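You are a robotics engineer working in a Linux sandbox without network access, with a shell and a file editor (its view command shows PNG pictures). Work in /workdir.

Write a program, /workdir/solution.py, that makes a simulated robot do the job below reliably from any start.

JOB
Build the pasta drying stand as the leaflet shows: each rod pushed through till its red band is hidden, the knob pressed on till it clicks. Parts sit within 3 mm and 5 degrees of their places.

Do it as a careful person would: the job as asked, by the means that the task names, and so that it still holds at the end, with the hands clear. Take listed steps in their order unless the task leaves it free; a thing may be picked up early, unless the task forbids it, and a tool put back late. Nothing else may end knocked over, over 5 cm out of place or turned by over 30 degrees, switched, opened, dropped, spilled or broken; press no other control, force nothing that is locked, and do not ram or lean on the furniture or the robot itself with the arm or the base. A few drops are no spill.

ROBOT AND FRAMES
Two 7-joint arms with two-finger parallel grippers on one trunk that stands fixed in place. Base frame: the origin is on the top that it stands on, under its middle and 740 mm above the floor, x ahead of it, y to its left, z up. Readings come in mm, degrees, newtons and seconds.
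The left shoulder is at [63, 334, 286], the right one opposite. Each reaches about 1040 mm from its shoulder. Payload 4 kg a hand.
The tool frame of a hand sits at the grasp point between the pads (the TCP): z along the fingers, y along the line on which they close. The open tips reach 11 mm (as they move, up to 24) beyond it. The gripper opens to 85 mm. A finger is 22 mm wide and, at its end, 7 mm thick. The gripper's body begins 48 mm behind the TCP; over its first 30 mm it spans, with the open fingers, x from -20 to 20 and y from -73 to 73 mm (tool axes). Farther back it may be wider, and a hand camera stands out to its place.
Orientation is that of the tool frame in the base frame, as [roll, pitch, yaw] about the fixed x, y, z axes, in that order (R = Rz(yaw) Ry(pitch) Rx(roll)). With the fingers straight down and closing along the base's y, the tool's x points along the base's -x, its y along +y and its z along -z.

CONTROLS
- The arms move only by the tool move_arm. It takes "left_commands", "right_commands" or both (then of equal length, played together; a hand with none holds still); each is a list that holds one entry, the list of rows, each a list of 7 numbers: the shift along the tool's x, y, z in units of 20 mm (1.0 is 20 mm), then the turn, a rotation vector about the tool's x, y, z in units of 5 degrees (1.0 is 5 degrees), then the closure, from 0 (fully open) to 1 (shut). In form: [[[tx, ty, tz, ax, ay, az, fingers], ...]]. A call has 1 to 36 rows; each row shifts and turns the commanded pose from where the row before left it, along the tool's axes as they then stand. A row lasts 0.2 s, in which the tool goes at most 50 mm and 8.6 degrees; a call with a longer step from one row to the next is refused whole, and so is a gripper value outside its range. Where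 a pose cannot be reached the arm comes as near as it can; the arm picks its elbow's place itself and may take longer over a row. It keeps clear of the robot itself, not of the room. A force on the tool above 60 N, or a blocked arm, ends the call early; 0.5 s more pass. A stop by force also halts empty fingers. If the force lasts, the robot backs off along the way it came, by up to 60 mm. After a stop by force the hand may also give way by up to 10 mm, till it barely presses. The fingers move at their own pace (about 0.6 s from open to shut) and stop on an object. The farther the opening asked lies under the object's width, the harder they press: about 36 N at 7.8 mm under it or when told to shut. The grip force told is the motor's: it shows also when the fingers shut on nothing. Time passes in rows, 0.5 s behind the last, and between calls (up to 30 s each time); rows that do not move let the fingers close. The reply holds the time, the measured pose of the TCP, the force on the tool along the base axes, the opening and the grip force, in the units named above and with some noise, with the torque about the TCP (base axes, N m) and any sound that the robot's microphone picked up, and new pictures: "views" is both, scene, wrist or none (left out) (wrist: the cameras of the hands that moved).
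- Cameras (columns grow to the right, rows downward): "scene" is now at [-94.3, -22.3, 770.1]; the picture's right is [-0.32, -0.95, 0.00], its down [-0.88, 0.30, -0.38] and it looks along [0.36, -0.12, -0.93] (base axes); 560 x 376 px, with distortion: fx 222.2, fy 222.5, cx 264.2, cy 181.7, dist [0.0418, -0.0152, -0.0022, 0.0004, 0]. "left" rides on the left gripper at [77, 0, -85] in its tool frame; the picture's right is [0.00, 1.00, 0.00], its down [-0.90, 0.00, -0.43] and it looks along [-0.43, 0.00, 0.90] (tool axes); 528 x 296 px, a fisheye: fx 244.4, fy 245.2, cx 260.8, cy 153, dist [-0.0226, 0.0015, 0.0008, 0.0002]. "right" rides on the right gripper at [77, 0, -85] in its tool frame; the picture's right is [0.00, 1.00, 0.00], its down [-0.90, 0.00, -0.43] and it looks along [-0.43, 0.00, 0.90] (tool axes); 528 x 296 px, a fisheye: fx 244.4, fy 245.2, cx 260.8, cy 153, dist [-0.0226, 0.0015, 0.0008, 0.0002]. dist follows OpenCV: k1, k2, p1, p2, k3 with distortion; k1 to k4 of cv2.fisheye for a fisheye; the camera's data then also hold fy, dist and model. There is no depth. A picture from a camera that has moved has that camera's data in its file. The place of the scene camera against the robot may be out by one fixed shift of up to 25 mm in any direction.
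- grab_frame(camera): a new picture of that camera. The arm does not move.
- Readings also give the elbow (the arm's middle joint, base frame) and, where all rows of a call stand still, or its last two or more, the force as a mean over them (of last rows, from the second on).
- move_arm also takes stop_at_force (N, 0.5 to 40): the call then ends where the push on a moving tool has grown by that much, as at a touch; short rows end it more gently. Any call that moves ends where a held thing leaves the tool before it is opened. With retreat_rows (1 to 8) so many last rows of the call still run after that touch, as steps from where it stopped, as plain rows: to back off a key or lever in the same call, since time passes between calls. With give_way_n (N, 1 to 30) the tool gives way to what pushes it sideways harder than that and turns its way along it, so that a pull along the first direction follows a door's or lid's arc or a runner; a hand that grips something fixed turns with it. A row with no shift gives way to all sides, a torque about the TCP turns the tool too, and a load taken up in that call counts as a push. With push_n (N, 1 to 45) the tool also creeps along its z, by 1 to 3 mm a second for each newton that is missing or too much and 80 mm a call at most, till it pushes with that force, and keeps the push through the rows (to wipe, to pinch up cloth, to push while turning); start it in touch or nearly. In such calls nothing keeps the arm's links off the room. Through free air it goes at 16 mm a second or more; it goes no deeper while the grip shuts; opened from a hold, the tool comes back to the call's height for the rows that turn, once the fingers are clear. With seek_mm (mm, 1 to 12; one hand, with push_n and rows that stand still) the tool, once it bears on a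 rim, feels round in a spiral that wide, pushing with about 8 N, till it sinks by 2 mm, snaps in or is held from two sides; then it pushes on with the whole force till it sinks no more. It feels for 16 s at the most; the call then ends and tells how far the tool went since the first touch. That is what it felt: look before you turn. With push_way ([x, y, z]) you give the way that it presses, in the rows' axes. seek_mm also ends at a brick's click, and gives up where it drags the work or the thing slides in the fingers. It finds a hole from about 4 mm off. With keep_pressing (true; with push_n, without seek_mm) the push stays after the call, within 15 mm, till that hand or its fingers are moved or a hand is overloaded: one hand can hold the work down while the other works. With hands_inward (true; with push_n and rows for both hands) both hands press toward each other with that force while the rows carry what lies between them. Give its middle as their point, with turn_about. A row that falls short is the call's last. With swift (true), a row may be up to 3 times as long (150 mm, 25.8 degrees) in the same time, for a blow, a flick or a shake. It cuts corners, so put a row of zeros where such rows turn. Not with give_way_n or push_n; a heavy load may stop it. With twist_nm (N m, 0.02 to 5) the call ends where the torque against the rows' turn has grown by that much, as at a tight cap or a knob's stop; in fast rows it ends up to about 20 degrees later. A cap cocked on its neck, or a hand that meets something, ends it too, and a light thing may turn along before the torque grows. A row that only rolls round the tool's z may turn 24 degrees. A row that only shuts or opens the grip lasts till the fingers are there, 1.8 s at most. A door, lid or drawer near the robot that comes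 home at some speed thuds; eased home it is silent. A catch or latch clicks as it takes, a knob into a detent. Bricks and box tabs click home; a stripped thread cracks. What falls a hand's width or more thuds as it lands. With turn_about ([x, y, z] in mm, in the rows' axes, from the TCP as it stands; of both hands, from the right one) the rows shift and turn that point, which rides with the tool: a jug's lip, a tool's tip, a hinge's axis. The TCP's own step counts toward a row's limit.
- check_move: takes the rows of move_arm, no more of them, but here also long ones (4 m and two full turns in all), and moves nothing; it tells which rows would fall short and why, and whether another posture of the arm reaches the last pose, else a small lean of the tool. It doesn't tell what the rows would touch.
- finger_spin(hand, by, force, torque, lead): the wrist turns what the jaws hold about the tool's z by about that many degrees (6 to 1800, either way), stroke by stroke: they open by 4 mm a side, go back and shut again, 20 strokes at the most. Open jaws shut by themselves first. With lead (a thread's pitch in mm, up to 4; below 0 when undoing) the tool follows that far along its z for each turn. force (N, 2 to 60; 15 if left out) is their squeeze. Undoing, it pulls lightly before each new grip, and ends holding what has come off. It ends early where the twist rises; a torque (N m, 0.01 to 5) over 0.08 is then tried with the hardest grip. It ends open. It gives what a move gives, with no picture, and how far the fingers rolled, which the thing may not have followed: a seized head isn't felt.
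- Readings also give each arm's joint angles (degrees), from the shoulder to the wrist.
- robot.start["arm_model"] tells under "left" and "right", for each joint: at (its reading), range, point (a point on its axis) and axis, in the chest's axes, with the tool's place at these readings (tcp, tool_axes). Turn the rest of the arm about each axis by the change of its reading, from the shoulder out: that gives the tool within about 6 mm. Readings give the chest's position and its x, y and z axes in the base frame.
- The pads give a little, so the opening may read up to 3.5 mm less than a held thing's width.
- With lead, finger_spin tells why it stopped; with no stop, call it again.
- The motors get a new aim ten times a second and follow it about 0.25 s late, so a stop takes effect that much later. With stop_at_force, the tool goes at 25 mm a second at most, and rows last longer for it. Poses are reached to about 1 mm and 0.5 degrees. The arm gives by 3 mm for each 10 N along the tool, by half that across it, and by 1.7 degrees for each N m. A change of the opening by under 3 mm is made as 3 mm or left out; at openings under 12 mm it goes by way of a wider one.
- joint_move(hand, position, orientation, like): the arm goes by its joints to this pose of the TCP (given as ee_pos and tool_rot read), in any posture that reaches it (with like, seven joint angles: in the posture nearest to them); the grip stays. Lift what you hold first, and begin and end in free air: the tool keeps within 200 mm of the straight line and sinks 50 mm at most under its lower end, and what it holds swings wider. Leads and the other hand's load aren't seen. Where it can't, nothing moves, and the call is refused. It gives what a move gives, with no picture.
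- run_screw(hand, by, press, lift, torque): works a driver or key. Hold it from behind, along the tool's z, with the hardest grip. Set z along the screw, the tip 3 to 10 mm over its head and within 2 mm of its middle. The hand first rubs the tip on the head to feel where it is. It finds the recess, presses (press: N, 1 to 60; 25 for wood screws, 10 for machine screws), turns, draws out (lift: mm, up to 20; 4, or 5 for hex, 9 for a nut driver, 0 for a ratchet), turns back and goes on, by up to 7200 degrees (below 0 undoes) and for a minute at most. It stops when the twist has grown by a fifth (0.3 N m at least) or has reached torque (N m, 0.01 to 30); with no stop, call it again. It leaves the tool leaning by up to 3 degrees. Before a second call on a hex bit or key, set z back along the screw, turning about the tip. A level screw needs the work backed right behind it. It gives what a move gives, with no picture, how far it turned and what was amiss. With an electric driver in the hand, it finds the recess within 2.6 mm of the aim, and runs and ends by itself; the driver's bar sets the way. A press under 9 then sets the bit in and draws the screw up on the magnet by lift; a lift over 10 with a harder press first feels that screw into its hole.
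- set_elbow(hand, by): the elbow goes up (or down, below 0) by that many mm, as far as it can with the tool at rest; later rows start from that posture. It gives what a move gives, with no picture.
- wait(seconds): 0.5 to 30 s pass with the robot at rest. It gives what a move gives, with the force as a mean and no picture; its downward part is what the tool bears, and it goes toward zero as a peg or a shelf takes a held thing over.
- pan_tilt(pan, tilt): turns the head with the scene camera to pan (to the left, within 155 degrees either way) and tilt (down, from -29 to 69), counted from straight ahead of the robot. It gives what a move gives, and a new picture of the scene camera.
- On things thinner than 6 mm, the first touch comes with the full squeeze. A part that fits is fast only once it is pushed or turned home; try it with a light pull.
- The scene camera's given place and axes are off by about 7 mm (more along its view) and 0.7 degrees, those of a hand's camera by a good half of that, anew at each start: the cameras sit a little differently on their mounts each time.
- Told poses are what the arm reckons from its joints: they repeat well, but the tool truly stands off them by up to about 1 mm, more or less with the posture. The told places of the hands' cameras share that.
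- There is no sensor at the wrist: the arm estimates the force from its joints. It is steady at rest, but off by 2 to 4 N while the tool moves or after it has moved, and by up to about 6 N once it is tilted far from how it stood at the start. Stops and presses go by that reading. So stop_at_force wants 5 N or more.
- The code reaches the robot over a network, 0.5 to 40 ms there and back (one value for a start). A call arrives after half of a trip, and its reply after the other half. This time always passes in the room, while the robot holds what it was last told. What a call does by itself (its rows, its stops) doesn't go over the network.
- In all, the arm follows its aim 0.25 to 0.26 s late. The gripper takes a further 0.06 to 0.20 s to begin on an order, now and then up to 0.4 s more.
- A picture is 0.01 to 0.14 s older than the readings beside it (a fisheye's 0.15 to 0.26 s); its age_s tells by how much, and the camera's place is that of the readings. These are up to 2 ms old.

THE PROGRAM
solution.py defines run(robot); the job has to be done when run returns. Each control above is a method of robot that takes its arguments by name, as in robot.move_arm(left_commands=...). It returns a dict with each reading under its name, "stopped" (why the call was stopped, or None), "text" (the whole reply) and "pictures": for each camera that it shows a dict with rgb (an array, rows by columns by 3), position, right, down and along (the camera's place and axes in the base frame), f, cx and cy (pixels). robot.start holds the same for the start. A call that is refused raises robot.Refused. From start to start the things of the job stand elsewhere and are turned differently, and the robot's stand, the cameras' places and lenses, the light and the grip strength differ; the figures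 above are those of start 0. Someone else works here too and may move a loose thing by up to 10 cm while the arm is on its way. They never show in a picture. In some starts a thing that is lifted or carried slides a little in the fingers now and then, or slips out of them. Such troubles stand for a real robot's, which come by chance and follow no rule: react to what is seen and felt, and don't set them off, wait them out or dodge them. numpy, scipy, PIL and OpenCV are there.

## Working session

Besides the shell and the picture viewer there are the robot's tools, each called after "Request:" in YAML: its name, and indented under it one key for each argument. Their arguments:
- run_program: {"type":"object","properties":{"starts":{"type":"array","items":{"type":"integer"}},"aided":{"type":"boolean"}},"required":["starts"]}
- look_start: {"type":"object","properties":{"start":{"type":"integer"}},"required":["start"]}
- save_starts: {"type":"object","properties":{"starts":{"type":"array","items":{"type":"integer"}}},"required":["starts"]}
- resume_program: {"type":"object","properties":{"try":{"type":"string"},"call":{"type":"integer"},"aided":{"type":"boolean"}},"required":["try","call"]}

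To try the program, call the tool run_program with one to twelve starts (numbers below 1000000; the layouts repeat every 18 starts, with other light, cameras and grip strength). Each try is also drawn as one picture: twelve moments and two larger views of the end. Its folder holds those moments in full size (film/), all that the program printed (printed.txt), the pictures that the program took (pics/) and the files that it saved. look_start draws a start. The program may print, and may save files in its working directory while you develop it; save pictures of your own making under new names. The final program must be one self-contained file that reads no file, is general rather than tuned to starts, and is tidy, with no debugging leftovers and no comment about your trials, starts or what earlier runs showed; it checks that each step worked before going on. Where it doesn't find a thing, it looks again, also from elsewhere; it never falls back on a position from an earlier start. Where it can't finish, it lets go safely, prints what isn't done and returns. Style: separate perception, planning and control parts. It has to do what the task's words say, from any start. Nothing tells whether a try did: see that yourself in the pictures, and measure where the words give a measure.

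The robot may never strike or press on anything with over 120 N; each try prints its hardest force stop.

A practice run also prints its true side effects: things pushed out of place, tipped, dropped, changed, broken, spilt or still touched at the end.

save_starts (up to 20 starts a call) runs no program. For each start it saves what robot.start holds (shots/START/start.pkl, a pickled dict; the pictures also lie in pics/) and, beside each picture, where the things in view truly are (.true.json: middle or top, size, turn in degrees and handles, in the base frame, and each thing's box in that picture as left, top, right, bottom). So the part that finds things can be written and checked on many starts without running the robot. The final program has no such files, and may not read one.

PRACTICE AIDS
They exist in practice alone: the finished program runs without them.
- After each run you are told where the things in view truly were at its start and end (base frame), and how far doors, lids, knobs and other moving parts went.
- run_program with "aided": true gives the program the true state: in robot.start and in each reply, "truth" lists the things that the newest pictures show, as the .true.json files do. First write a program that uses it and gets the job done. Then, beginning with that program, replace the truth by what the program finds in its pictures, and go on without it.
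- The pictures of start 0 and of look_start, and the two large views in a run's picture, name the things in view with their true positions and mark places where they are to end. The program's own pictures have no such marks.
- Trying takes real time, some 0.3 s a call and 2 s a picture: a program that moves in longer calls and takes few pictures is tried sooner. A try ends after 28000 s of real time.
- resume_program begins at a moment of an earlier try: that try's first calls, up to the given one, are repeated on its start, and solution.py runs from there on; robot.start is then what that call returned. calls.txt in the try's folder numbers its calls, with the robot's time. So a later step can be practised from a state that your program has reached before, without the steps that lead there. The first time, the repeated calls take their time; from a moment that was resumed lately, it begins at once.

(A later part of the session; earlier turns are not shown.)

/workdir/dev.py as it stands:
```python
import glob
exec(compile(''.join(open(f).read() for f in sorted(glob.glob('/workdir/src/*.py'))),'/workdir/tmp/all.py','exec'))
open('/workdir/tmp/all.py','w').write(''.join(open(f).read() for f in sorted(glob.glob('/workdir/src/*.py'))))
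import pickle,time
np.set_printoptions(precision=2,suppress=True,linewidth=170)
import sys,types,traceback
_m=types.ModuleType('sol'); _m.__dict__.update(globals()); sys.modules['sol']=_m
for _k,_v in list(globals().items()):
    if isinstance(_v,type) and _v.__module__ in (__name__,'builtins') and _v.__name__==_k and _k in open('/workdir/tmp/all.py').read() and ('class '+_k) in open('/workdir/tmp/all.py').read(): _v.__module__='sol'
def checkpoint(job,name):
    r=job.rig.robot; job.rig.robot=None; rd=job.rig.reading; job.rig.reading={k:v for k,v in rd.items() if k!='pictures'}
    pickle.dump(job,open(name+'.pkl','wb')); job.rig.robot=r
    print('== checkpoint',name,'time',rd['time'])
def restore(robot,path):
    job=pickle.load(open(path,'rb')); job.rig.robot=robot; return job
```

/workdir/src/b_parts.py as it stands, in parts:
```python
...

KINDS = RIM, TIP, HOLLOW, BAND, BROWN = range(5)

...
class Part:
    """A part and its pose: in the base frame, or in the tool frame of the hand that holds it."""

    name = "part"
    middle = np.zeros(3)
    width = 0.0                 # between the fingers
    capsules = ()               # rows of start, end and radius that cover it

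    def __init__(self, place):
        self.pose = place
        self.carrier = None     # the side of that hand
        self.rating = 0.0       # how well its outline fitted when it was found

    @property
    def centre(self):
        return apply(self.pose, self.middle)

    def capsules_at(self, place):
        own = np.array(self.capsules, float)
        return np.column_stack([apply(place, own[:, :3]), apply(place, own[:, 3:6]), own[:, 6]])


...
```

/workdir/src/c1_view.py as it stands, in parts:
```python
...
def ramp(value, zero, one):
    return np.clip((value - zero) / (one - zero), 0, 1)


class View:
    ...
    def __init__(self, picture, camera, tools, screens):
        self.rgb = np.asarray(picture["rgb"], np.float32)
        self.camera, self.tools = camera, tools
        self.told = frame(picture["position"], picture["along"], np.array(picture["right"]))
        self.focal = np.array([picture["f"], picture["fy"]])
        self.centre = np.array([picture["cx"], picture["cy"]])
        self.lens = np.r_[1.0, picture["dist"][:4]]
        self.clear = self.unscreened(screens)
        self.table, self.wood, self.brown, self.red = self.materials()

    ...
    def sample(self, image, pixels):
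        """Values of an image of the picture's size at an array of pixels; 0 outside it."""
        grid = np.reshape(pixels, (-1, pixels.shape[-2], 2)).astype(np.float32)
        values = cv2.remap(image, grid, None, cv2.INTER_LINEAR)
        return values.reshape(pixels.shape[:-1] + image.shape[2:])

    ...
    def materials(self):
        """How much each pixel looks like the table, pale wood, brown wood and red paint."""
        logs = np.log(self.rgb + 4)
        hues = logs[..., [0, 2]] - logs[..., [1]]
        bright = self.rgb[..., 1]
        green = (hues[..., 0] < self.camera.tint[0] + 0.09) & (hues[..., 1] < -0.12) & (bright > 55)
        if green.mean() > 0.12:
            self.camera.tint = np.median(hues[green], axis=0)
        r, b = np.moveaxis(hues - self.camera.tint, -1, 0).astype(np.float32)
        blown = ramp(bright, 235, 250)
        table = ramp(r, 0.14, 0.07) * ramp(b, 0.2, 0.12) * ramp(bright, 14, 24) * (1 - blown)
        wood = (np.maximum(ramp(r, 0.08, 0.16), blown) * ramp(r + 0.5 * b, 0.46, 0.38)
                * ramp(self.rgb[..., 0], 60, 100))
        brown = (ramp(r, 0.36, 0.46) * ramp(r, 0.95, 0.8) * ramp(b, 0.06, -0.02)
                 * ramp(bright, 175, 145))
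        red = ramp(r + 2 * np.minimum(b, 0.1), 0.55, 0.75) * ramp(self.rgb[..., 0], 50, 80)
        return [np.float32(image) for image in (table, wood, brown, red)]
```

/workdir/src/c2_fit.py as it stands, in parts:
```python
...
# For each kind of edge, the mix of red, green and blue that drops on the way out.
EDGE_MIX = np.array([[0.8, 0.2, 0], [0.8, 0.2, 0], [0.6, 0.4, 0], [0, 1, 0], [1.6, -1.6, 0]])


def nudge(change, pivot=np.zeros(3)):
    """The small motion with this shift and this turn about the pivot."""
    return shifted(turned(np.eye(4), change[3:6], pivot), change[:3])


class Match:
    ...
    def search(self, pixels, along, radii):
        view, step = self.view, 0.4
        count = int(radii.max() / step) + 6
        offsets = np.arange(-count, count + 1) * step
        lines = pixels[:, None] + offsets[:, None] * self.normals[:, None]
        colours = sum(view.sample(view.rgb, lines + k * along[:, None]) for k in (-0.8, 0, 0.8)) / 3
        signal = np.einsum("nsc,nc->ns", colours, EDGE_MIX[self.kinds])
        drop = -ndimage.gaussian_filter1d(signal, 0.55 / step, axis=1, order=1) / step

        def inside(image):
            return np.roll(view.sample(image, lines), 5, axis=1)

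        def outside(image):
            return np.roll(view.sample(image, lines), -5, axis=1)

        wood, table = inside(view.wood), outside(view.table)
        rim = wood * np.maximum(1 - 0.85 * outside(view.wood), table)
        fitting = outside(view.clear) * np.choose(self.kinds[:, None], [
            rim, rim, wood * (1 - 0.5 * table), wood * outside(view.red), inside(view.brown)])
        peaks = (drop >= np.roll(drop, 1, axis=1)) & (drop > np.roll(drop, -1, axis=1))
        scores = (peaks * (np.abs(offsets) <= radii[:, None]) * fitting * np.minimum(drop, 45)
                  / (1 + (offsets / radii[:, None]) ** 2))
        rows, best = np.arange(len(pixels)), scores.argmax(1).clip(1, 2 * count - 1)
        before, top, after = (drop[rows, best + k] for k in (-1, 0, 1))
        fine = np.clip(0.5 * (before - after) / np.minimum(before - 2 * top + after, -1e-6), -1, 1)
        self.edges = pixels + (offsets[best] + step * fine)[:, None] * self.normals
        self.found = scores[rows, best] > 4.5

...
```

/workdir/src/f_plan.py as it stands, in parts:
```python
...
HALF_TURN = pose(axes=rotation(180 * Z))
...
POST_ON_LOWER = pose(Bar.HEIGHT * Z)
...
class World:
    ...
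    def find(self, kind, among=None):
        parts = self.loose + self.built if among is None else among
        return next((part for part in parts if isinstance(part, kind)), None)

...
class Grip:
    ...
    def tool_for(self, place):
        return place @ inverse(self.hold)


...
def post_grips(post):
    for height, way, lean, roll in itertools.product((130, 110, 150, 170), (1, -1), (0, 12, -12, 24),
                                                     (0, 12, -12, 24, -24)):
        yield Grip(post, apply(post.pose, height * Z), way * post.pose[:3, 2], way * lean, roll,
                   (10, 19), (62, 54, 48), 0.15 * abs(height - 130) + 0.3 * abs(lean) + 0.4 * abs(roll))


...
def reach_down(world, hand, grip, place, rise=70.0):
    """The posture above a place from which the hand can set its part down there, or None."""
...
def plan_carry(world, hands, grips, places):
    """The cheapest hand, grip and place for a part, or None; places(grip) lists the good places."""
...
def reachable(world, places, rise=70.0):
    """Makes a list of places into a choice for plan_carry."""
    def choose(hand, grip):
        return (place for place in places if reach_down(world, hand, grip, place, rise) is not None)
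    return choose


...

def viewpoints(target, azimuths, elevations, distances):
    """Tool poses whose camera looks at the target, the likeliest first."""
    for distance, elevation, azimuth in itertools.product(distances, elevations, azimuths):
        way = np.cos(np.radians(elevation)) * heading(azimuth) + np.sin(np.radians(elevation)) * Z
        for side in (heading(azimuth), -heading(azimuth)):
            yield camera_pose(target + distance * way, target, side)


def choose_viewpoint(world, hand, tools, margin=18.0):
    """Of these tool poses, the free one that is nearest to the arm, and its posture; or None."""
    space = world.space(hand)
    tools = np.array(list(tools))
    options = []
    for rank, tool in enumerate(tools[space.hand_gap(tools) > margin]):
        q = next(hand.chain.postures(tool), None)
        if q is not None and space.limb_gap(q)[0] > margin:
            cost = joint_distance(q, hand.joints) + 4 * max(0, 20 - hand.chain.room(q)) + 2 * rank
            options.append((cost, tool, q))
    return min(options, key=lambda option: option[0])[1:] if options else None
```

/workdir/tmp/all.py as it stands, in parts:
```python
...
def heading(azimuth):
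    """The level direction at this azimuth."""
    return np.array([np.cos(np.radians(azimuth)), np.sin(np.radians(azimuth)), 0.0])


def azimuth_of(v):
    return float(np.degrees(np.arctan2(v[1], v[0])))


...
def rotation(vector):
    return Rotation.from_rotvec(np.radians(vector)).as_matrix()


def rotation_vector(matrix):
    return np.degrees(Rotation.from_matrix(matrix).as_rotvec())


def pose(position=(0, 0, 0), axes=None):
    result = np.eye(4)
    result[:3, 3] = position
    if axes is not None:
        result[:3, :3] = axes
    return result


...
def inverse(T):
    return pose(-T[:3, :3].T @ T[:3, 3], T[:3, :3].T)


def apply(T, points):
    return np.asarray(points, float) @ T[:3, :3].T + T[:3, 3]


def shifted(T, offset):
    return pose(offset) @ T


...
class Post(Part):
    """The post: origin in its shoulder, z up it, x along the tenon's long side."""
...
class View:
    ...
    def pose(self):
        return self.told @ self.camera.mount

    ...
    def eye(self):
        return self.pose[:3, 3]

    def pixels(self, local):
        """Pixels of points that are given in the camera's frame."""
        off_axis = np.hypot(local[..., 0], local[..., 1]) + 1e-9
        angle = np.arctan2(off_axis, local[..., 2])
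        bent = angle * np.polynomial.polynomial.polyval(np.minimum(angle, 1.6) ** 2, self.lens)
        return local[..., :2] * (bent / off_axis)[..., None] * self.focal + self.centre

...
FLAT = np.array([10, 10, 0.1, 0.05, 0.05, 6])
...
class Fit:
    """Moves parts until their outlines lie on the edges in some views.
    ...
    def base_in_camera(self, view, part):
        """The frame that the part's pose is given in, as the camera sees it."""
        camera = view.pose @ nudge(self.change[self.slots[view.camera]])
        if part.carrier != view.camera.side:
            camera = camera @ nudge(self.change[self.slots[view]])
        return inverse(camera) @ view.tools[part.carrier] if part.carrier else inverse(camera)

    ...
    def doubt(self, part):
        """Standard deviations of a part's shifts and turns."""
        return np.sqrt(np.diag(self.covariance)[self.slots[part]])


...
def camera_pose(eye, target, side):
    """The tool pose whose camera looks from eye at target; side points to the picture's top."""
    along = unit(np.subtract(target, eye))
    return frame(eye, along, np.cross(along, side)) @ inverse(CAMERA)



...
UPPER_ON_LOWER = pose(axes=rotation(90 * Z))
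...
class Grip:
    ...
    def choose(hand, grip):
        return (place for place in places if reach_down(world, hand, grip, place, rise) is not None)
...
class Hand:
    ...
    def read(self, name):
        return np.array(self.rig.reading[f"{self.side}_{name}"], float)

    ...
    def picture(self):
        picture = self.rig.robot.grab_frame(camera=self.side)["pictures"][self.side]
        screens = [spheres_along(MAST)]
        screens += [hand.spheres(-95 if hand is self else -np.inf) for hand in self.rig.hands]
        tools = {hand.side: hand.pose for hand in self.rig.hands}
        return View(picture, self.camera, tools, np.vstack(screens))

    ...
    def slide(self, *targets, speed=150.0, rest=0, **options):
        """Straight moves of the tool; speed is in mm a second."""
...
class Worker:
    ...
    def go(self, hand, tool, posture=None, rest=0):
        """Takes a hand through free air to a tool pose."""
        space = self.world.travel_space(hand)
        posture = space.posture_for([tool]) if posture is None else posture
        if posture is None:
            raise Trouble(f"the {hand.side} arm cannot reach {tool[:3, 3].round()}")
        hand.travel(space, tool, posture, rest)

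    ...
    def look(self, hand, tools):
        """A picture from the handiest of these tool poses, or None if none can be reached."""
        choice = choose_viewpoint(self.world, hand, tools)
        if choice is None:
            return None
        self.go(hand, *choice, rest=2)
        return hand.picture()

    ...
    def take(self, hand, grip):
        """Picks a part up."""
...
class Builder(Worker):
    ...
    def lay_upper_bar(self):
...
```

```bash
cd /workdir && ls runs/011_start2 runs/011_start2/film runs/011_start2/pics start0 start0/* | head -100; cat runs/011_start2/calls.txt | tail -20; ls runs; ls pics | head -30; cat shots/2/pics/000_scene.true.json | head -c 3500
```

```text
runs/011_start2:
calls.txt
clear_site.pkl
film
film.png
lay_lower_bar.pkl
lay_upper_bar.pkl
pics
printed.txt
solution.py
survey.pkl

runs/011_start2/film:
00_0s.png
01_7s.png
02_20s.png
03_53s.png
04_59s.png
05_71s.png
06_77s.png
07_96s.png
08_102s.png
09_108s.png
10_120s.png
11_124s.png

runs/011_start2/pics:
000_left.json
000_left.png
000_right.json
000_right.png
000_scene.json
000_scene.png
002_left.json
002_left.png
007_left.json
007_left.png
010_left.json
010_left.png
012_right.json
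012_right.png
015_right.json
015_right.png
017_right.json
017_right.png
024_left.json
024_left.png
035_left.json
035_left.png
046_right.json
046_right.png
055_right.json
055_right.png
057_right.json
057_right.png
059_right.json
059_right.png
072_right.json
072_right.png

start0:
pics

start0/pics:
000_left.json
000_left.png
000_right.json
000_right.png
000_scene.json
000_scene.png
39 101.6 s move_arm
40 102.5 s move_arm
41 103.6 s move_arm
42 107.8 s move_arm
43 107.8 s grab_frame
44 109.8 s move_arm
45 109.8 s grab_frame
46 110.9 s move_arm
47 111.0 s grab_frame
48 112.5 s move_arm
49 113.9 s move_arm
50 115.2 s move_arm
51 116.5 s move_arm
52 117.8 s move_arm
53 119.1 s move_arm
54 120.5 s move_arm
55 122.0 s move_arm
56 123.3 s move_arm
57 124.2 s move_arm
58 124.2 s grab_frame
002_start1
003_start2
004_start2
005_start2
006_start2
007_start10
008_start10
009_start0
009_start1
009_start2
009_start3
009_start4
009_start5
009_start6
009_start7
009_start8
010_start10
010_start11
010_start12
010_start13
010_start14
010_start15
010_start16
010_start17
010_start9
011_start2
011_start3
{"time_s": 0.0, "things": [{"name": "lower foot bar", "centre": [248.0, -190.0, 15.0], "size": [260.0, 50.0, 30.0], "yaw": 75.0, "tilt": 0, "foot_top_z": [0.0, 30.0], "box": [226, 171, 310, 201]}, {"name": "upper foot bar", "centre": [216.0, 62.0, 15.0], "size": [260.0, 50.0, 30.0], "yaw": 170.0, "tilt": 0, "foot_top_z": [0.0, 30.0], "box": [181, 186, 212, 275]}, {"name": "drilled post", "centre": [319.0, 162.0, 27.0], "size": [38.0, 38.0, 343.0], "yaw": 90.0, "tilt": 90, "foot_top_z": [6.0, 48.0], "box": [132, 162, 173, 265]}, {"name": "drying rod", "centre": [325.0, -657.0, 18.0], "size": [300.0, 12.0, 12.0], "yaw": 180.0, "tilt": 5, "foot_top_z": [11.0, 25.0], "box": [352, 87, 395, 140]}, {"name":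 "drying rod", "centre": [325.0, -626.0, 18.0], "size": [300.0, 12.0, 12.0], "yaw": -180.0, "tilt": 5, "foot_top_z": [11.0, 25.0], "box": [345, 90, 397, 153]}, {"name": "drying rod", "centre": [325.0, -597.0, 18.0], "size": [300.0, 12.0, 12.0], "yaw": -180.0, "tilt": 5, "foot_top_z": [11.0, 25.0], "box": [338, 92, 391, 156]}, {"name": "drying rod", "centre": [325.0, -568.0, 18.0], "size": [300.0, 12.0, 12.0], "yaw": -180.0, "tilt": 5, "foot_top_z": [11.0, 25.0], "box": [332, 95, 381, 155]}, {"name": "drying rod", "centre": [325.0, -541.0, 18.0], "size": [300.0, 12.0, 12.0], "yaw": 180.0, "tilt": 5, "foot_top_z": [11.0, 25.0], "box": [326, 98, 370, 152]}, {"name": "drying rod", "centre": [325.0, -512.0, 18.0], "size": [300.0, 12.0, 12.0], "yaw": 180.0, "tilt": 5, "foot_top_z": [11.0, 25.0], "box": [319, 100, 359, 152]}, {"name": "drying rod", "centre": [325.0, -483.0, 18.0], "size": [300.0, 12.0, 12.0], "yaw": 180.0, "tilt": 5, "foot_top_z": [11.0, 25.0], "box": [312, 103, 353, 159]}, {"name": "drying rod", "centre": [326.0, -734.0, 6.0], "size": [300.0, 12.0, 12.0], "yaw": -6.0, "tilt": 0, "foot_top_z": [0.0, 12.0], "box": [372, 82, 390, 108]}, {"name": "drying rod", "centre": [440.0, -312.0, 6.0], "size": [300.0, 12.0, 12.0], "yaw": 67.0, "tilt": 0, "foot_top_z": [0.0, 12.0], "box": [234, 126, 318, 133]}, {"name": "acorn knob", "centre": [455.0, -64.0, 17.0], "size": [34.0, 34.0, 42.0], "yaw": 45.0, "tilt": 90, "foot_top_z": [0.0, 34.0], "box": [201, 145, 214, 155]}, {"name": "leaflet", "centre": [-26.0, -618.0, 133.0], "size": [420.0, 193.0, 265.0], "yaw": 103.0, "tilt": 0, "foot_top_z": [0.0, 265.0], "box": [363, 129, 562, 277]}]}
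```

View /workdir/start0/pics/000_scene.png

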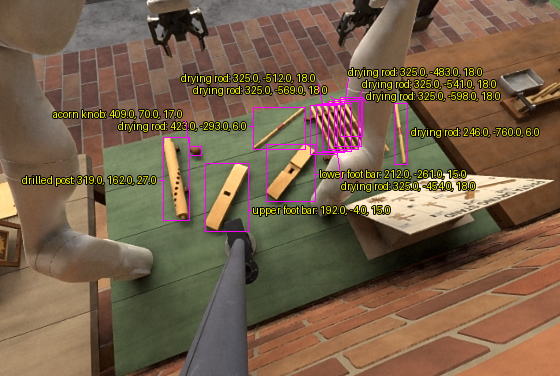

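View /workdir/runs/011_start2/film.png

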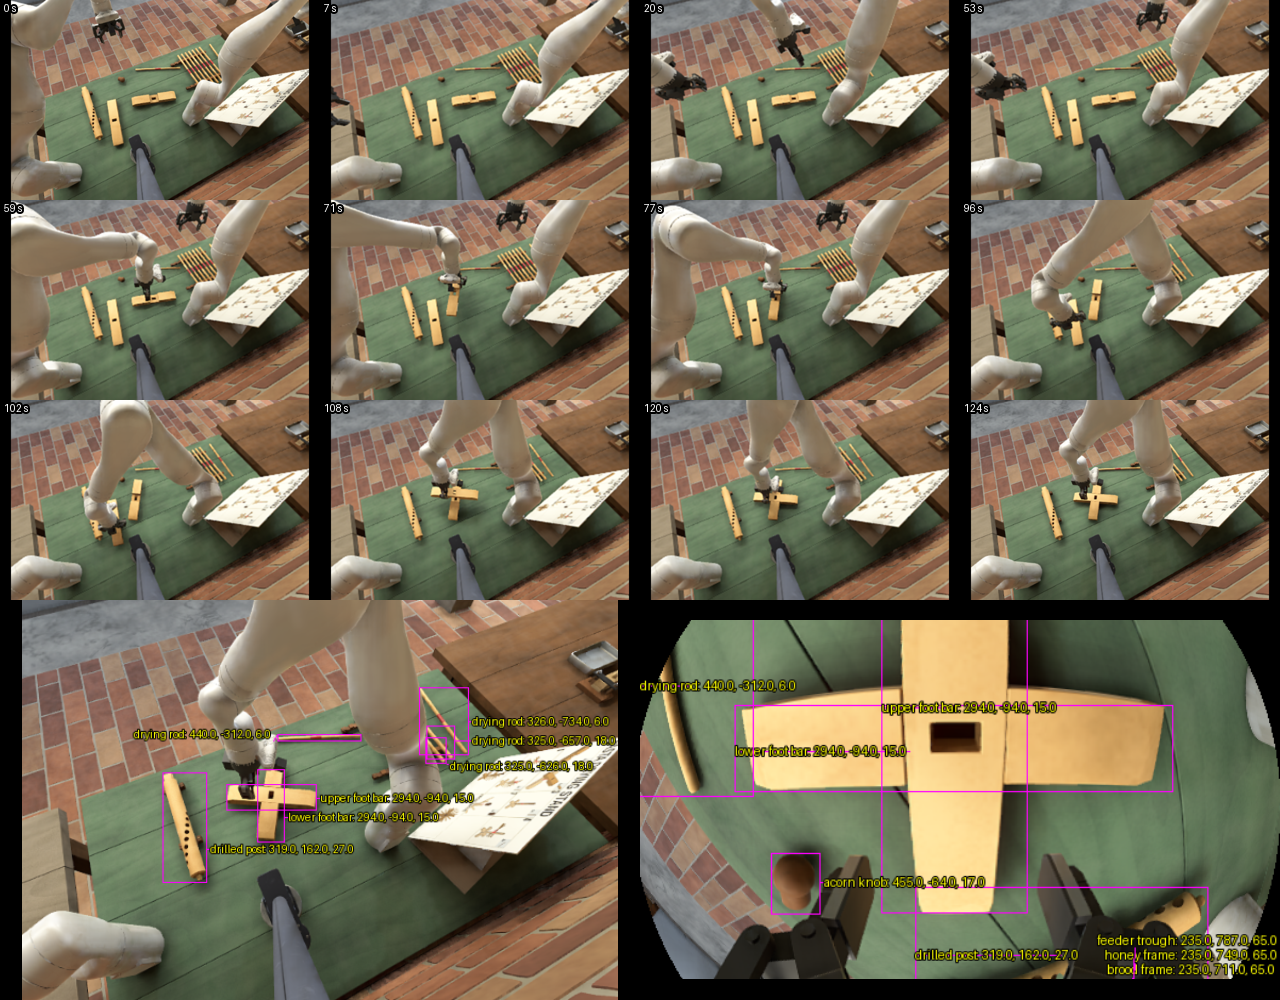

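```bash
cd /workdir && cat runs/011_start2/printed.txt | tail -40; cat mont.py; cat t4.py; ls tmp | head -80
```

```text
== checkpoint survey time 24.6
site [294. -93.   0.]
== checkpoint clear_site time 24.6
check lower foot bar [-1.1 -1.2  0. ] [[88, 0, 28, 0, 0], [76, 0, 28, 0, 0]]
grip lower foot bar 50.0 [0.6 0.5 0.7] (0.37564977421808904, 0.15111719387472916)
hold lower foot bar [-0.08 -0.02 -0.18] [-0.15 -0.16 -0.24] 0.76
down None [ 1.3 -0.7  1.2] 0.6435216634594028
== checkpoint lay_lower_bar time 79.4
check upper foot bar [-0.2  1.3 -0. ] [[90, 0, 28, 0, 0], [74, 0, 27, 0, 0]]
grip upper foot bar 50.0 [-0.6  1.   0.6] (0.3314424799444626, 0.20497210519923806)
upper [ 0.1  -0.37 60.52] [-0.44 -0.13 -0.33] 0.6071428571428571 0.47297297297297297 [0.93 0.54 0.5  0.47 0.23 0.19]
upper [ 0.2  -0.19 22.4 ] [-0.25 -0.27 -0.2 ] 0.6904761904761905 0.6148648648648649 [0.93 0.54 0.5  0.47 0.21 0.19]
upper [-0.21 -0.35 18.28] [-0.01  0.09 -0.18] 0.7023809523809523 0.5878378378378378 [0.93 0.54 0.49 0.46 0.21 0.19]
14 None [-0.7 -0.4 -2.4] [ 0.2  0.1 13.9] 0
11 None [ 0.7 -0.3 -2.9] [ 0.1  0.4 11. ] 0
8 None [ 0.9 -0.5 -2.6] [ 0.1 -0.1  8.2] 0
5 None [-0.2  0.3 -1.6] [-0.   0.2  5.1] 0
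2 None [ 0.1  0.7 -1.5] [0.1 0.5 2.3] 0
0 None [-0.2  0.9 -1.4] [0.1 0.4 0.2] 0
-2 None [-1.1  0.7  3.8] [-0.  -0.  -0.6] 0
laid [ 0.01  0.3  -0.06] [-0.96  0.14 -0.27] 0.773109243697479 0.6081081081081081
== checkpoint lay_upper_bar time 124.2
import sys,cv2,numpy as np
out,cols,scale=sys.argv[1],int(sys.argv[2]),float(sys.argv[3])
ims=[]
for f in sys.argv[4:]:
    im=cv2.imread(f); im=cv2.resize(im,None,fx=scale,fy=scale,interpolation=cv2.INTER_CUBIC)
    cv2.putText(im,f.split('/')[-1][:-4],(3,14),0,0.5,(0,255,255),1); ims.append(im)
h=max(i.shape[0] for i in ims); w=max(i.shape[1] for i in ims)
ims=[np.pad(i,((0,h-i.shape[0]),(0,w-i.shape[1]),(0,0))) for i in ims]
while len(ims)%cols: ims.append(np.zeros_like(ims[0]))
cv2.imwrite(out,np.vstack([np.hstack(ims[i:i+cols]) for i in range(0,len(ims),cols)]))
from v1 import *
import sys
def perceive(s):
    V=mkviews(s); g=Ground(V)
    for reach in (14,7,4):
        P=find_bars(V,g)+find_post(V,g)+find_knob(V,g)+(find_rods(V,g) if reach<14 else [])
        for v in V: v.camera.certainty=Camera('x').certainty
        F=Fit({p:FLAT if isinstance(p,Bar) else LYING for p in P},V,reach,4)
        g=Ground(V); print('  ',len(P),[round(p.rating,2) for p in P if isinstance(p,Post)],[np.r_[c.mount[:3,3],rotation_vector(c.mount[:3,:3])].round(1) for c in F.cameras])
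    g.find_fixtures(V,P)
    return V,g,P,F
def draw(g,P,extra=()):
    im=np.zeros(Raster.SHAPE+(3,),np.uint8); im[g.top]=(60,60,60); im[g.bare]=(0,90,0); im[g.to_upright==0]=(160,60,60); im[g.to_fixture==0]=(30,80,170)
    im[Raster.under(BASES)]=(200,200,200)
    for p in P: im[Raster.under(p.capsules_at(p.pose))]=(0,220,220) if not isinstance(p,UpperBar) else (150,220,220)
    for c,col in extra: im[Raster.under(c)]=col
    return im[::-1,::-1].copy()
if __name__=='__main__':
  for s in map(int,sys.argv[1:]):
    V,g,P,F=perceive(s); tr=[t for t in truth(s) if t['name']!='leaflet']
    E=np.array([min((p.centre-(4*p.pose[:3,2] if isinstance(p,Knob) else 0)-t['centre'] for t in tr),key=np.linalg.norm) for p in P])
    print(s,len(P),np.abs(E).max(0),E.mean(0),[p.pose[0,2].round(1) for p in P if isinstance(p,Post)])
    pickle.dump(([(type(p).__name__,p.pose) for p in P],g.__dict__),open(f'tmp/world{s}.pkl','wb')); cv2.imwrite(f'tmp/w{s}.png',draw(g,P))
a.txt
all.py
b.txt
c.png
m.png
m1.pkl
w0.png
w1.png
w10.png
w11.png
w12.png
w13.png
w14.png
w15.png
w16.png
w17.png
w2.png
w3.png
w4.png
w5.png
w6.png
w7.png
w8.png
w9.png
world0.pkl
world1.pkl
world10.pkl
world11.pkl
world12.pkl
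world13.pkl
world14.pkl
world15.pkl
world16.pkl
world17.pkl
world2.pkl
world3.pkl
world4.pkl
world5.pkl
world6.pkl
world7.pkl
world8.pkl
world9.pkl
```

```bash
cd /workdir && python3 - <<'EOF'
import re
p='src/f_plan.py'; s=open(p).read()
old=s[s.index('def viewpoints('):s.index('def choose_viewpoint(')]
new='''def viewpoints(target, azimuths, elevations, distances, rolls=(0, 180, 90, -90)):
    """Tool poses whose camera looks at the target, the likeliest first; roll 0 is upright."""
    for distance, elevation, azimuth, roll in itertools.product(distances, elevations, azimuths, rolls):
        way = np.cos(np.radians(elevation)) * heading(azimuth) + np.sin(np.radians(elevation)) * Z
        yield camera_pose(target + distance * way, target, rotation(roll * way) @ -heading(azimuth))


'''
s=s.replace(old,new); open(p,'w').write(s)
EOF
cat > src/i_post.py <<'EOF'

    def raise_post(self):
        world = self.world
        lower, upper, post = world.find(LowerBar), world.find(UpperBar), world.find(Post)
        places = [lower.pose @ POST_ON_LOWER @ turn for turn in (np.eye(4), HALF_TURN)]
        hand, grip, place = plan_carry(world, self.hands, post_grips(post), reachable(world, places))
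        print("post by", hand.side, grip.hold, grip.tool_for(place))
        self.take(hand, grip)
        self.go(hand, shifted(grip.tool_for(place), 70 * Z), reach_down(world, hand, grip, place), rest=2)
        slack = [4, 1, 3, 6, 4, 1]
        own = hand.picture()
        before = post.pose
        fit = Fit({post: slack}, [own], 6.0)
        change = post.pose @ inverse(before)
        print("hold", change[:3, 3], rotation_vector(change[:3, :3]), fit.support[post].T.tolist(), fit.doubt(post))
        hand.slide(shifted(place @ inverse(post.pose), (Post.TENON + 14) * Z), speed=60, rest=2)
        self.views = [hand.picture()]
        other = self.rig.other(hand)
        away = azimuth_of(hand.pose[:3, 2])
        for turn in (-45, 45):
            view = self.look(other, viewpoints(place[:3, 3] + 25 * Z, away + turn + np.array([0, 12, -12, 24, -24]), (40, 50, 30), (185, 215)))
            print("view", view and view.eye)
            self.views += [view] if view else []
        self.place = place
EOF
cat > solution.py <<'EOF'
exec(open('/workdir/dev.py').read())
def run(robot):
    import os
    s=os.getcwd().split('start')[-1]
    job=restore(robot,f'/workdir/runs/011_start{s}/lay_upper_bar.pkl')
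    job.raise_post(); checkpoint(job,'a')
EOF
python3 -c "exec(open('dev.py').read())"
```

```text
(no output)
```

Request:
resume_program:
  try: "011_start2"
  call: 58

```text
start 2: the program ran to its end; ended at 181 s after 25 calls; force stops 0; side effects: ps post is still touched; picture: runs/012_start2/film.png
truly, at the start (base frame, mm): lower foot bar middle [248.0, -190.0, 15.0], turned 75.0 degrees; upper foot bar middle [216.0, 62.0, 15.0], turned 170.0 degrees; drilled post middle [319.0, 162.0, 27.0], turned 90.0 degrees; drying rod middle [325.0, -657.0, 18.0], turned 180.0 degrees; drying rod middle [325.0, -626.0, 18.0], turned -180.0 degrees; drying rod middle [325.0, -597.0, 18.0], turned -180.0 degrees; drying rod middle [325.0, -568.0, 18.0], turned -180.0 degrees; drying rod middle [325.0, -541.0, 18.0], turned 180.0 degrees; drying rod middle [325.0, -512.0, 18.0], turned 180.0 degrees; drying rod middle [325.0, -483.0, 18.0], turned 180.0 degrees; drying rod middle [326.0, -734.0, 6.0], turned -6.0 degrees; drying rod middle [440.0, -312.0, 6.0], turned 67.0 degrees; acorn knob middle [455.0, -64.0, 17.0], turned 45.0 degrees; leaflet middle [-26.0, -618.0, 133.0], turned 103.0 degrees
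truly, at the end (base frame, mm): lower foot bar middle [294.0, -94.0, 15.0], turned -30.0 degrees; upper foot bar middle [294.0, -94.0, 15.0], turned 60.0 degrees; drilled post middle [292.0, -96.0, 214.0], turned 154.0 degrees; drying rod middle [325.0, -657.0, 18.0], turned 180.0 degrees; drying rod middle [325.0, -626.0, 18.0], turned -180.0 degrees; drying rod middle [325.0, -597.0, 18.0], turned -180.0 degrees; drying rod middle [325.0, -568.0, 18.0], turned -180.0 degrees; drying rod middle [325.0, -541.0, 18.0], turned 180.0 degrees; drying rod middle [325.0, -512.0, 18.0], turned 180.0 degrees; drying rod middle [325.0, -483.0, 18.0], turned 180.0 degrees; drying rod middle [326.0, -734.0, 6.0], turned -6.0 degrees; drying rod middle [440.0, -312.0, 6.0], turned 67.0 degrees; acorn knob middle [455.0, -64.0, 17.0], turned 45.0 degrees
post by left [[  0.     0.    -1.   130.  ]
 [ -0.99   0.11  -0.     0.  ]
 [  0.11   0.99   0.     3.55]
 [  0.     0.     0.     1.  ]] [[  0.     0.81  -0.59 296.19]
 [  0.    -0.59  -0.81 -88.78]
 [ -1.     0.    -0.   160.52]
 [  0.     0.     0.     1.  ]]
check post [-0.2 -0.2  0.7] [[116, 0, 56, 0, 0], [107, 0, 56, 0, 0]]
grip post 37.2 [-1.2  0.8  1. ] (0.41824026647768375, 0.20841733028973125)
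hold [ 0.49 -0.59 -4.26] [ 0.44 -0.49  0.48] [[33.0, 0.0, 0.0, 0.0, 0.0], [7.0, 0.0, 0.0, 0.0, 0.0]] [3.99 0.74 1.71 5.54 1.54 0.51]
view [144.93 -50.7  143.37]
view [ 379.54 -220.06  143.49]
== checkpoint a time 181.5
```

```bash
cd /workdir && ls runs/012_start2/pics/*.png; cat runs/012_start2/calls.txt | tail -28; python3 mont.py tmp/m.png 2 1.2 $(ls runs/012_start2/pics/*.png | tail -5)
```

```text
runs/012_start2/pics/073_right.png
runs/012_start2/pics/078_left.png
runs/012_start2/pics/089_left.png
runs/012_start2/pics/091_left.png
runs/012_start2/pics/097_right.png
runs/012_start2/pics/103_right.png
56 123.3 s move_arm
57 124.2 s move_arm
58 124.2 s grab_frame
59 128.7 s move_arm
60 130.4 s joint_move
61 135.1 s move_arm
62 135.1 s grab_frame
63 136.3 s move_arm
64 138.8 s move_arm
65 140.5 s move_arm
66 141.4 s move_arm
67 142.5 s move_arm
68 147.1 s move_arm
69 149.3 s joint_move
70 150.2 s move_arm
71 150.2 s grab_frame
72 151.8 s move_arm
73 151.8 s grab_frame
74 162.2 s move_arm
75 162.9 s move_arm
76 165.4 s joint_move
77 166.3 s move_arm
78 166.4 s grab_frame
79 175.9 s move_arm
80 178.6 s move_arm
81 180.6 s joint_move
82 181.5 s move_arm
83 181.5 s grab_frame
```

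View /workdir/tmp/m.png

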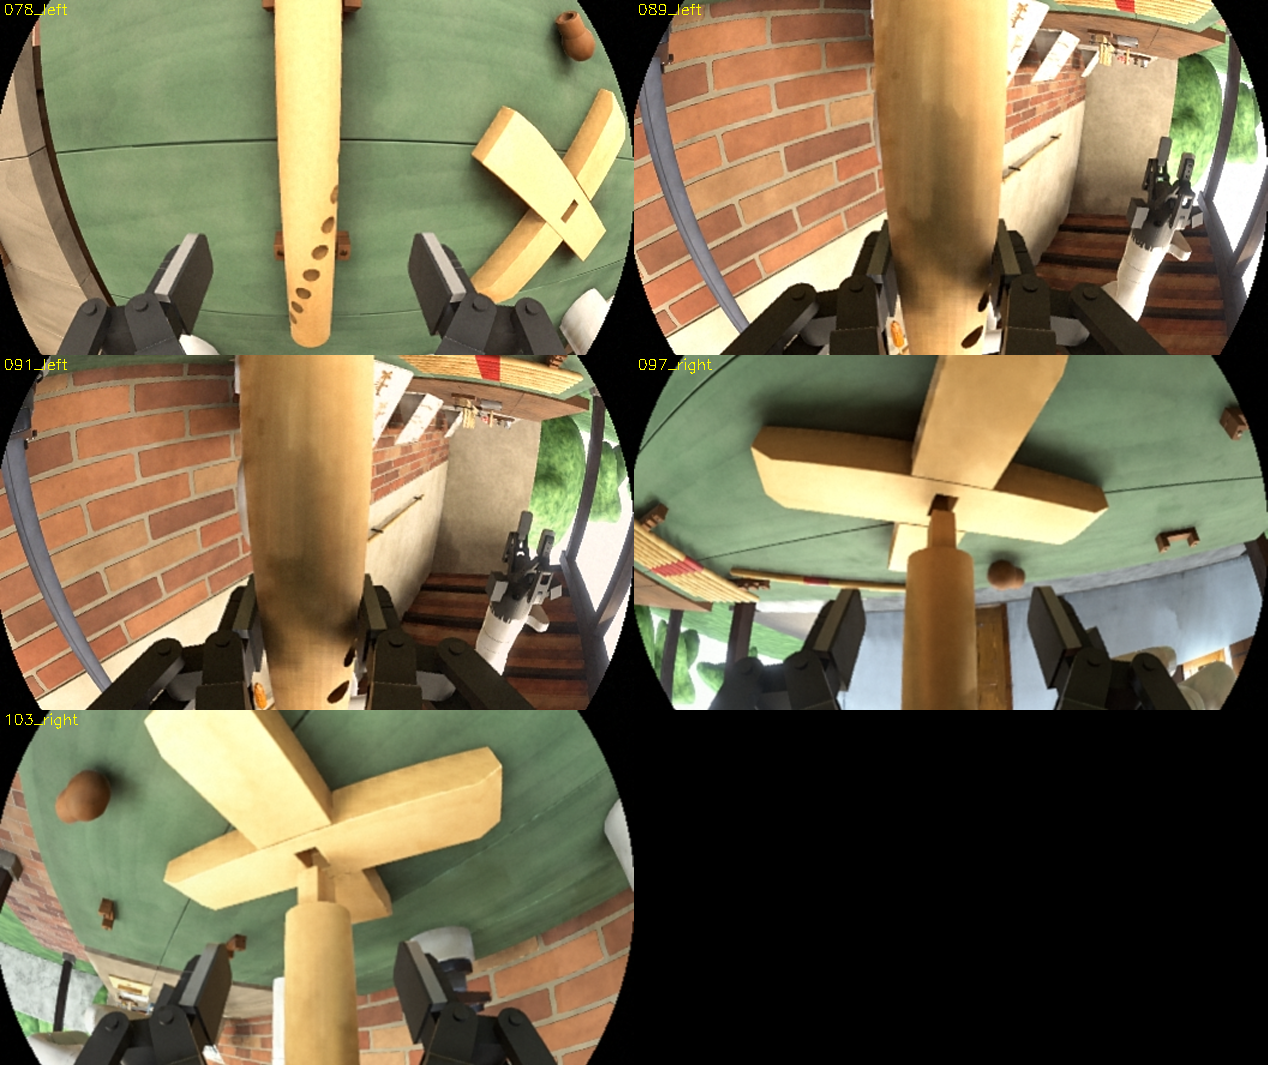

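```bash
cd /workdir && cat > ov.py <<'EOF'
exec(open('/workdir/dev.py').read())
def overlay(fit,out,scale=3,crop=None,cols=2):
    ims=[]
    for vi,v in enumerate(fit.views):
        im=cv2.resize(np.uint8(v.rgb[...,::-1]*(0.55+0.45*v.clear[...,None])),None,fx=scale,fy=scale,interpolation=cv2.INTER_CUBIC)
        for m in fit.matches:
            if m.view is not v or not len(m.points): continue
            p=copy.copy(m.part)
            L=fit.base_in_camera(v,m.part)@m.part.pose
            px=v.pixels(apply(L,m.points)); miss=((px-m.edges)*m.normals).sum(1)+fit.change[fit.slots[v]][6]
            for q,f,e in zip(px,m.found,miss):
                c=(0,255,0) if f and abs(e)<0.5 else (0,255,255) if f and abs(e)<0.9 else (0,0,255) if f else (255,0,255)
                cv2.circle(im,tuple(np.int32(((q+0.5)*scale-0.5)*16)),20,c,-1,cv2.LINE_AA,4)
        if crop is not None:
            c=crop[vi] if isinstance(crop,list) else crop
            im=im[c[1]*scale:c[3]*scale,c[0]*scale:c[2]*scale]
        ims.append(im)
    h=max(i.shape[0] for i in ims); w=max(i.shape[1] for i in ims)
    ims=[np.pad(i,((0,h-i.shape[0]),(0,w-i.shape[1]),(0,0))) for i in ims]
    cols=min(cols,len(ims))
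    while len(ims)%cols: ims.append(np.zeros_like(ims[0]))
    cv2.imwrite(out,np.vstack([np.hstack(ims[i:i+cols]) for i in range(0,len(ims),cols)]))
def d6(T): return np.r_[T[:3,3],rotation_vector(T[:3,:3])].round(2)
EOF
cat > t6.py <<'EOF'
exec(open('ov.py').read())
job=restore(None,'runs/012_start2/a.pkl'); w=job.world
lower, upper, post = w.find(LowerBar), w.find(UpperBar), w.find(Post)
V=job.views
for i in range(2):
    f=Fit({post:[4,2,4,6,4,1],lower:FLAT,upper:FLAT},V[1:],6.0)
    P=V[0].tools['left']@post.pose
    print(d6(inverse(job.place)@P), d6(inverse(lower.pose@UPPER_ON_LOWER)@upper.pose), f.doubt(post), f.support[post].T)
overlay(f,'tmp/m.png',5,(190,0,340,296))
EOF
python3 t6.py
```

```text
[ 1.59  2.66 40.28  0.07 -0.43  1.76] [-0.11 -0.04 -0.15 -0.96  0.12 -0.21] [0.22 1.01 0.64 1.48 0.25 0.44] [[74. 62.  0.  0.  0.]
 [19. 14.  0.  0.  0.]]
[ 1.66  2.68 40.21  0.04 -0.43  1.97] [-0.09  0.03 -0.22 -0.95  0.1  -0.21] [0.22 1.01 0.64 1.49 0.25 0.44] [[74. 62.  0.  0.  0.]
 [19. 14.  0.  0.  0.]]
```

View /workdir/tmp/m.png

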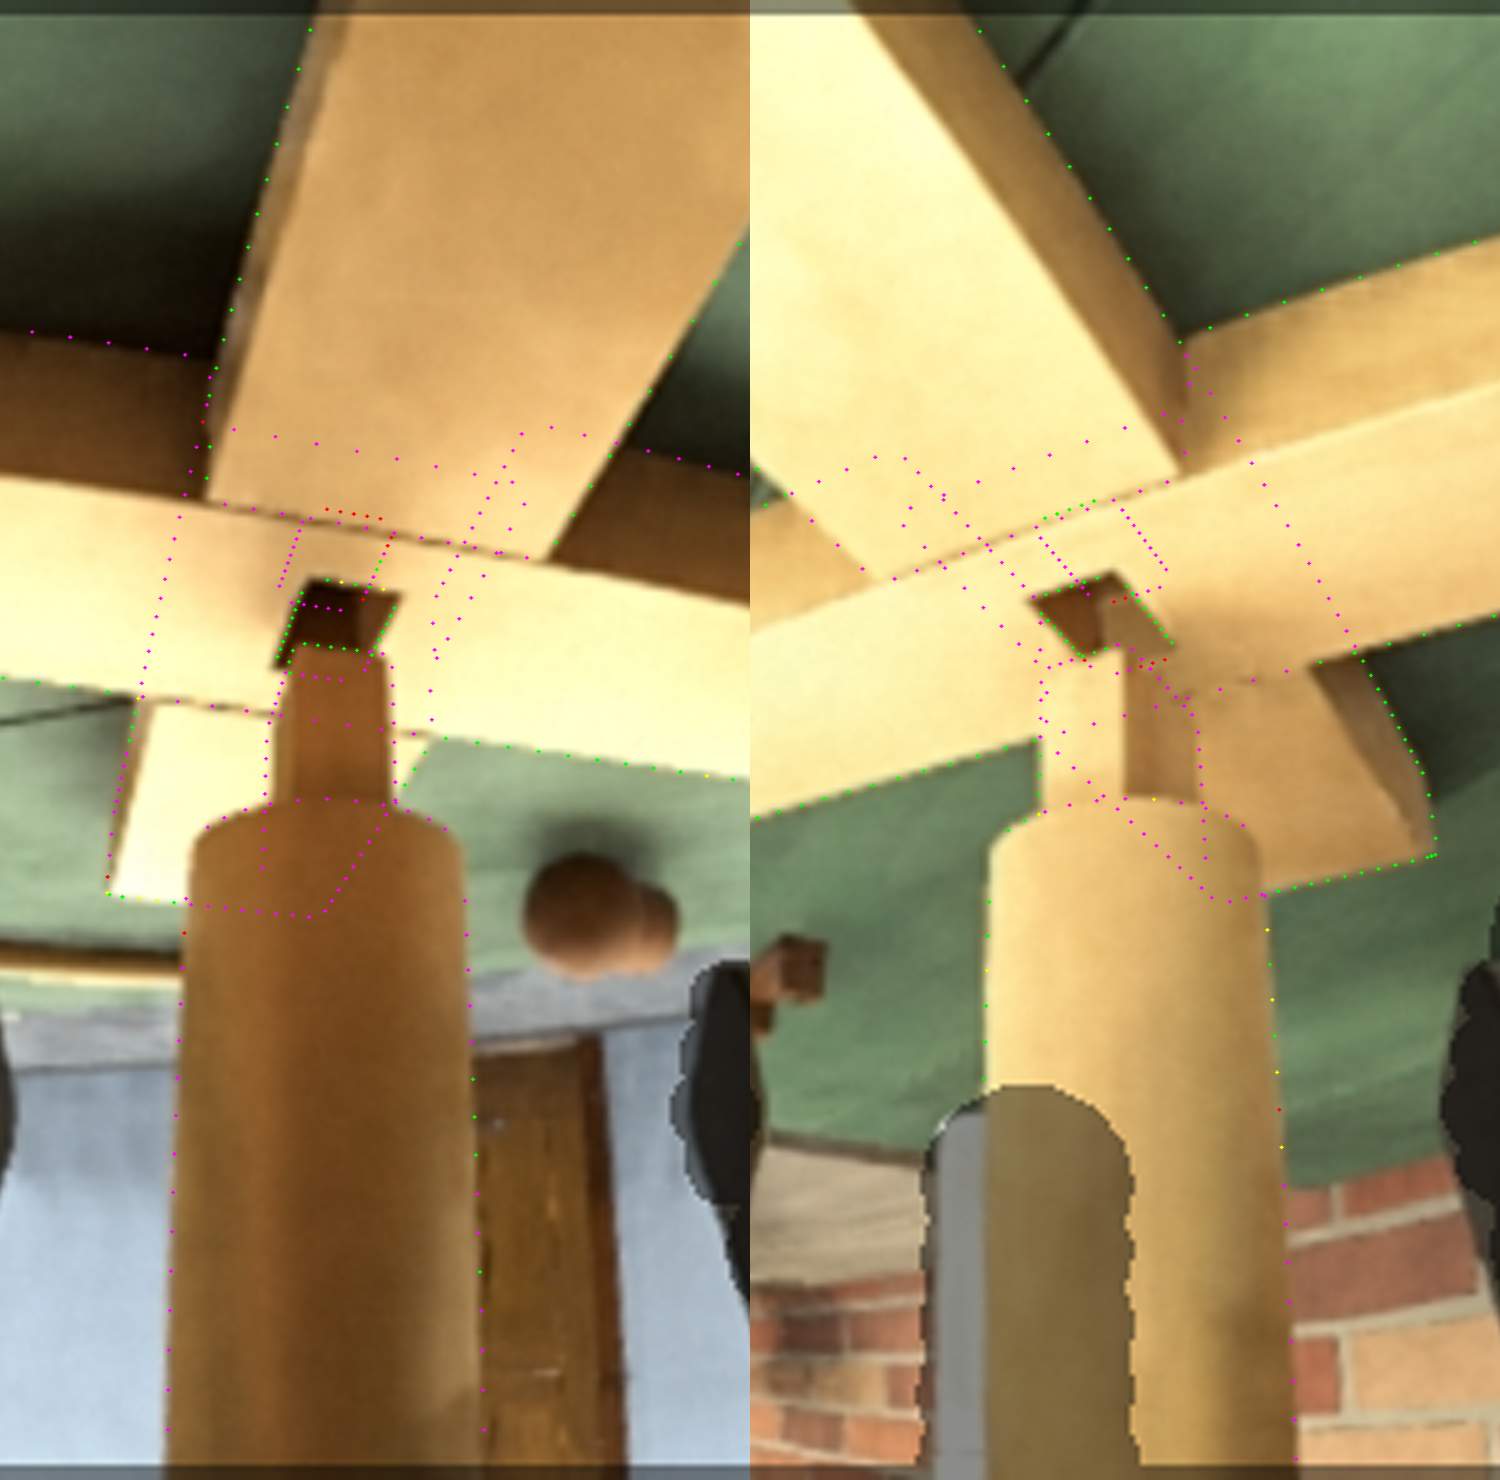

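```bash
cd /workdir && cp -r src src_v1 && python3 - <<'EOF'
p='src/b_parts.py'; s=open(p).read()
s=s.replace("KINDS = RIM, TIP, HOLLOW, BAND, BROWN = range(5)","KINDS = RIM, TIP, HOLLOW, BAND, BROWN = range(5)")
open(p,'w').write(s)
p='src/c1_view.py'; s=open(p).read()
s=s.replace("self.table, self.wood, self.brown, self.red = self.materials()","self.table, self.wood, self.warm, self.brown, self.red = self.materials()")
s=s.replace('"""How much each pixel looks like the table, pale wood, brown wood and red paint."""','"""How much each pixel looks like the table, lit pale wood, any wood, brown wood and red paint."""')
s=s.replace("        brown = (ramp(r, 0.36","        warm = np.maximum(ramp(r, 0.08, 0.16) * ramp(r + 1.5 * b, 0.62, 0.45) * ramp(self.rgb[..., 0], 25, 45),\n                          wood)\n        brown = (ramp(r, 0.36")
s=s.replace("(table, wood, brown, red)]","(table, wood, warm, brown, red)]")
open(p,'w').write(s)
p='src/c2_fit.py'; s=open(p).read()
old=s[s.index("        signal = np.einsum"):s.index("        peaks = (drop")]
new='''        slopes = -ndimage.gaussian_filter1d(colours, 0.55 / step, axis=1, order=1) / step
        drop = np.einsum("nsc,nc->ns", slopes, EDGE_MIX[self.kinds])

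        def inside(image):
            return np.roll(view.sample(image, lines), 5, axis=1)

        def outside(image):
            return np.roll(view.sample(image, lines), -5, axis=1)

        wood, table = view.warm if self.part.lifted else view.wood, outside(view.table)
        if self.part.lifted:
            contrast = np.linalg.norm(slopes @ CONTRAST, axis=-1)
            drop = np.where(self.kinds[:, None] <= TIP, contrast, drop)
        rim = inside(wood) * np.maximum(1 - (0.6 if self.part.lifted else 0.85) * outside(wood), table)
        fitting = outside(view.clear) * np.choose(self.kinds[:, None], [
            rim, rim, inside(wood) * (1 - 0.5 * table), inside(wood) * outside(view.red), inside(view.brown)])
'''
s=s.replace(old,new)
s=s.replace("def nudge(","CONTRAST = np.array([[0.25, 0.25, 0.25], [1.2, -1.2, 0], [0.4, 0.4, -0.8]]).T     # of any edge\n\n\ndef nudge(",1).replace("[1.6, -1.6, 0]])\n\n\nCONTRAST","[1.6, -1.6, 0]])\nCONTRAST")
open(p,'w').write(s)
p='src/b_parts.py'; s=open(p).read()
s=s.replace("    def capsules_at(self, place):","    @property\n    def lifted(self):\n        \"\"\"Whether it is off the table, where it may be in shade and before any background.\"\"\"\n        return bool(self.carrier) or self.centre[2] > 60\n\n    def capsules_at(self, place):")
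open(p,'w').write(s)
EOF
cat >> ov.py <<'EOF'
def refresh(views):
    for v in views: v.table,v.wood,v.warm,v.brown,v.red=v.materials()
    return views
EOF
sed -i 's/^V=job.views/V=refresh(job.views)/' t6.py; python3 t6.py
```

```text
[ 1.9   2.59 40.24 -0.34 -0.57  4.67] [-0.12 -0.04 -0.16 -0.95  0.12 -0.23] [0.18 0.75 0.43 0.62 0.1  0.28] [[74. 62.  0.  0.  0.]
 [58. 34.  0.  0.  0.]]
[ 1.95  2.62 40.19 -0.35 -0.6   4.71] [-0.09  0.06 -0.24 -0.95  0.1  -0.22] [0.18 0.75 0.43 0.62 0.1  0.28] [[74. 62.  0.  0.  0.]
 [59. 34.  0.  0.  0.]]
```

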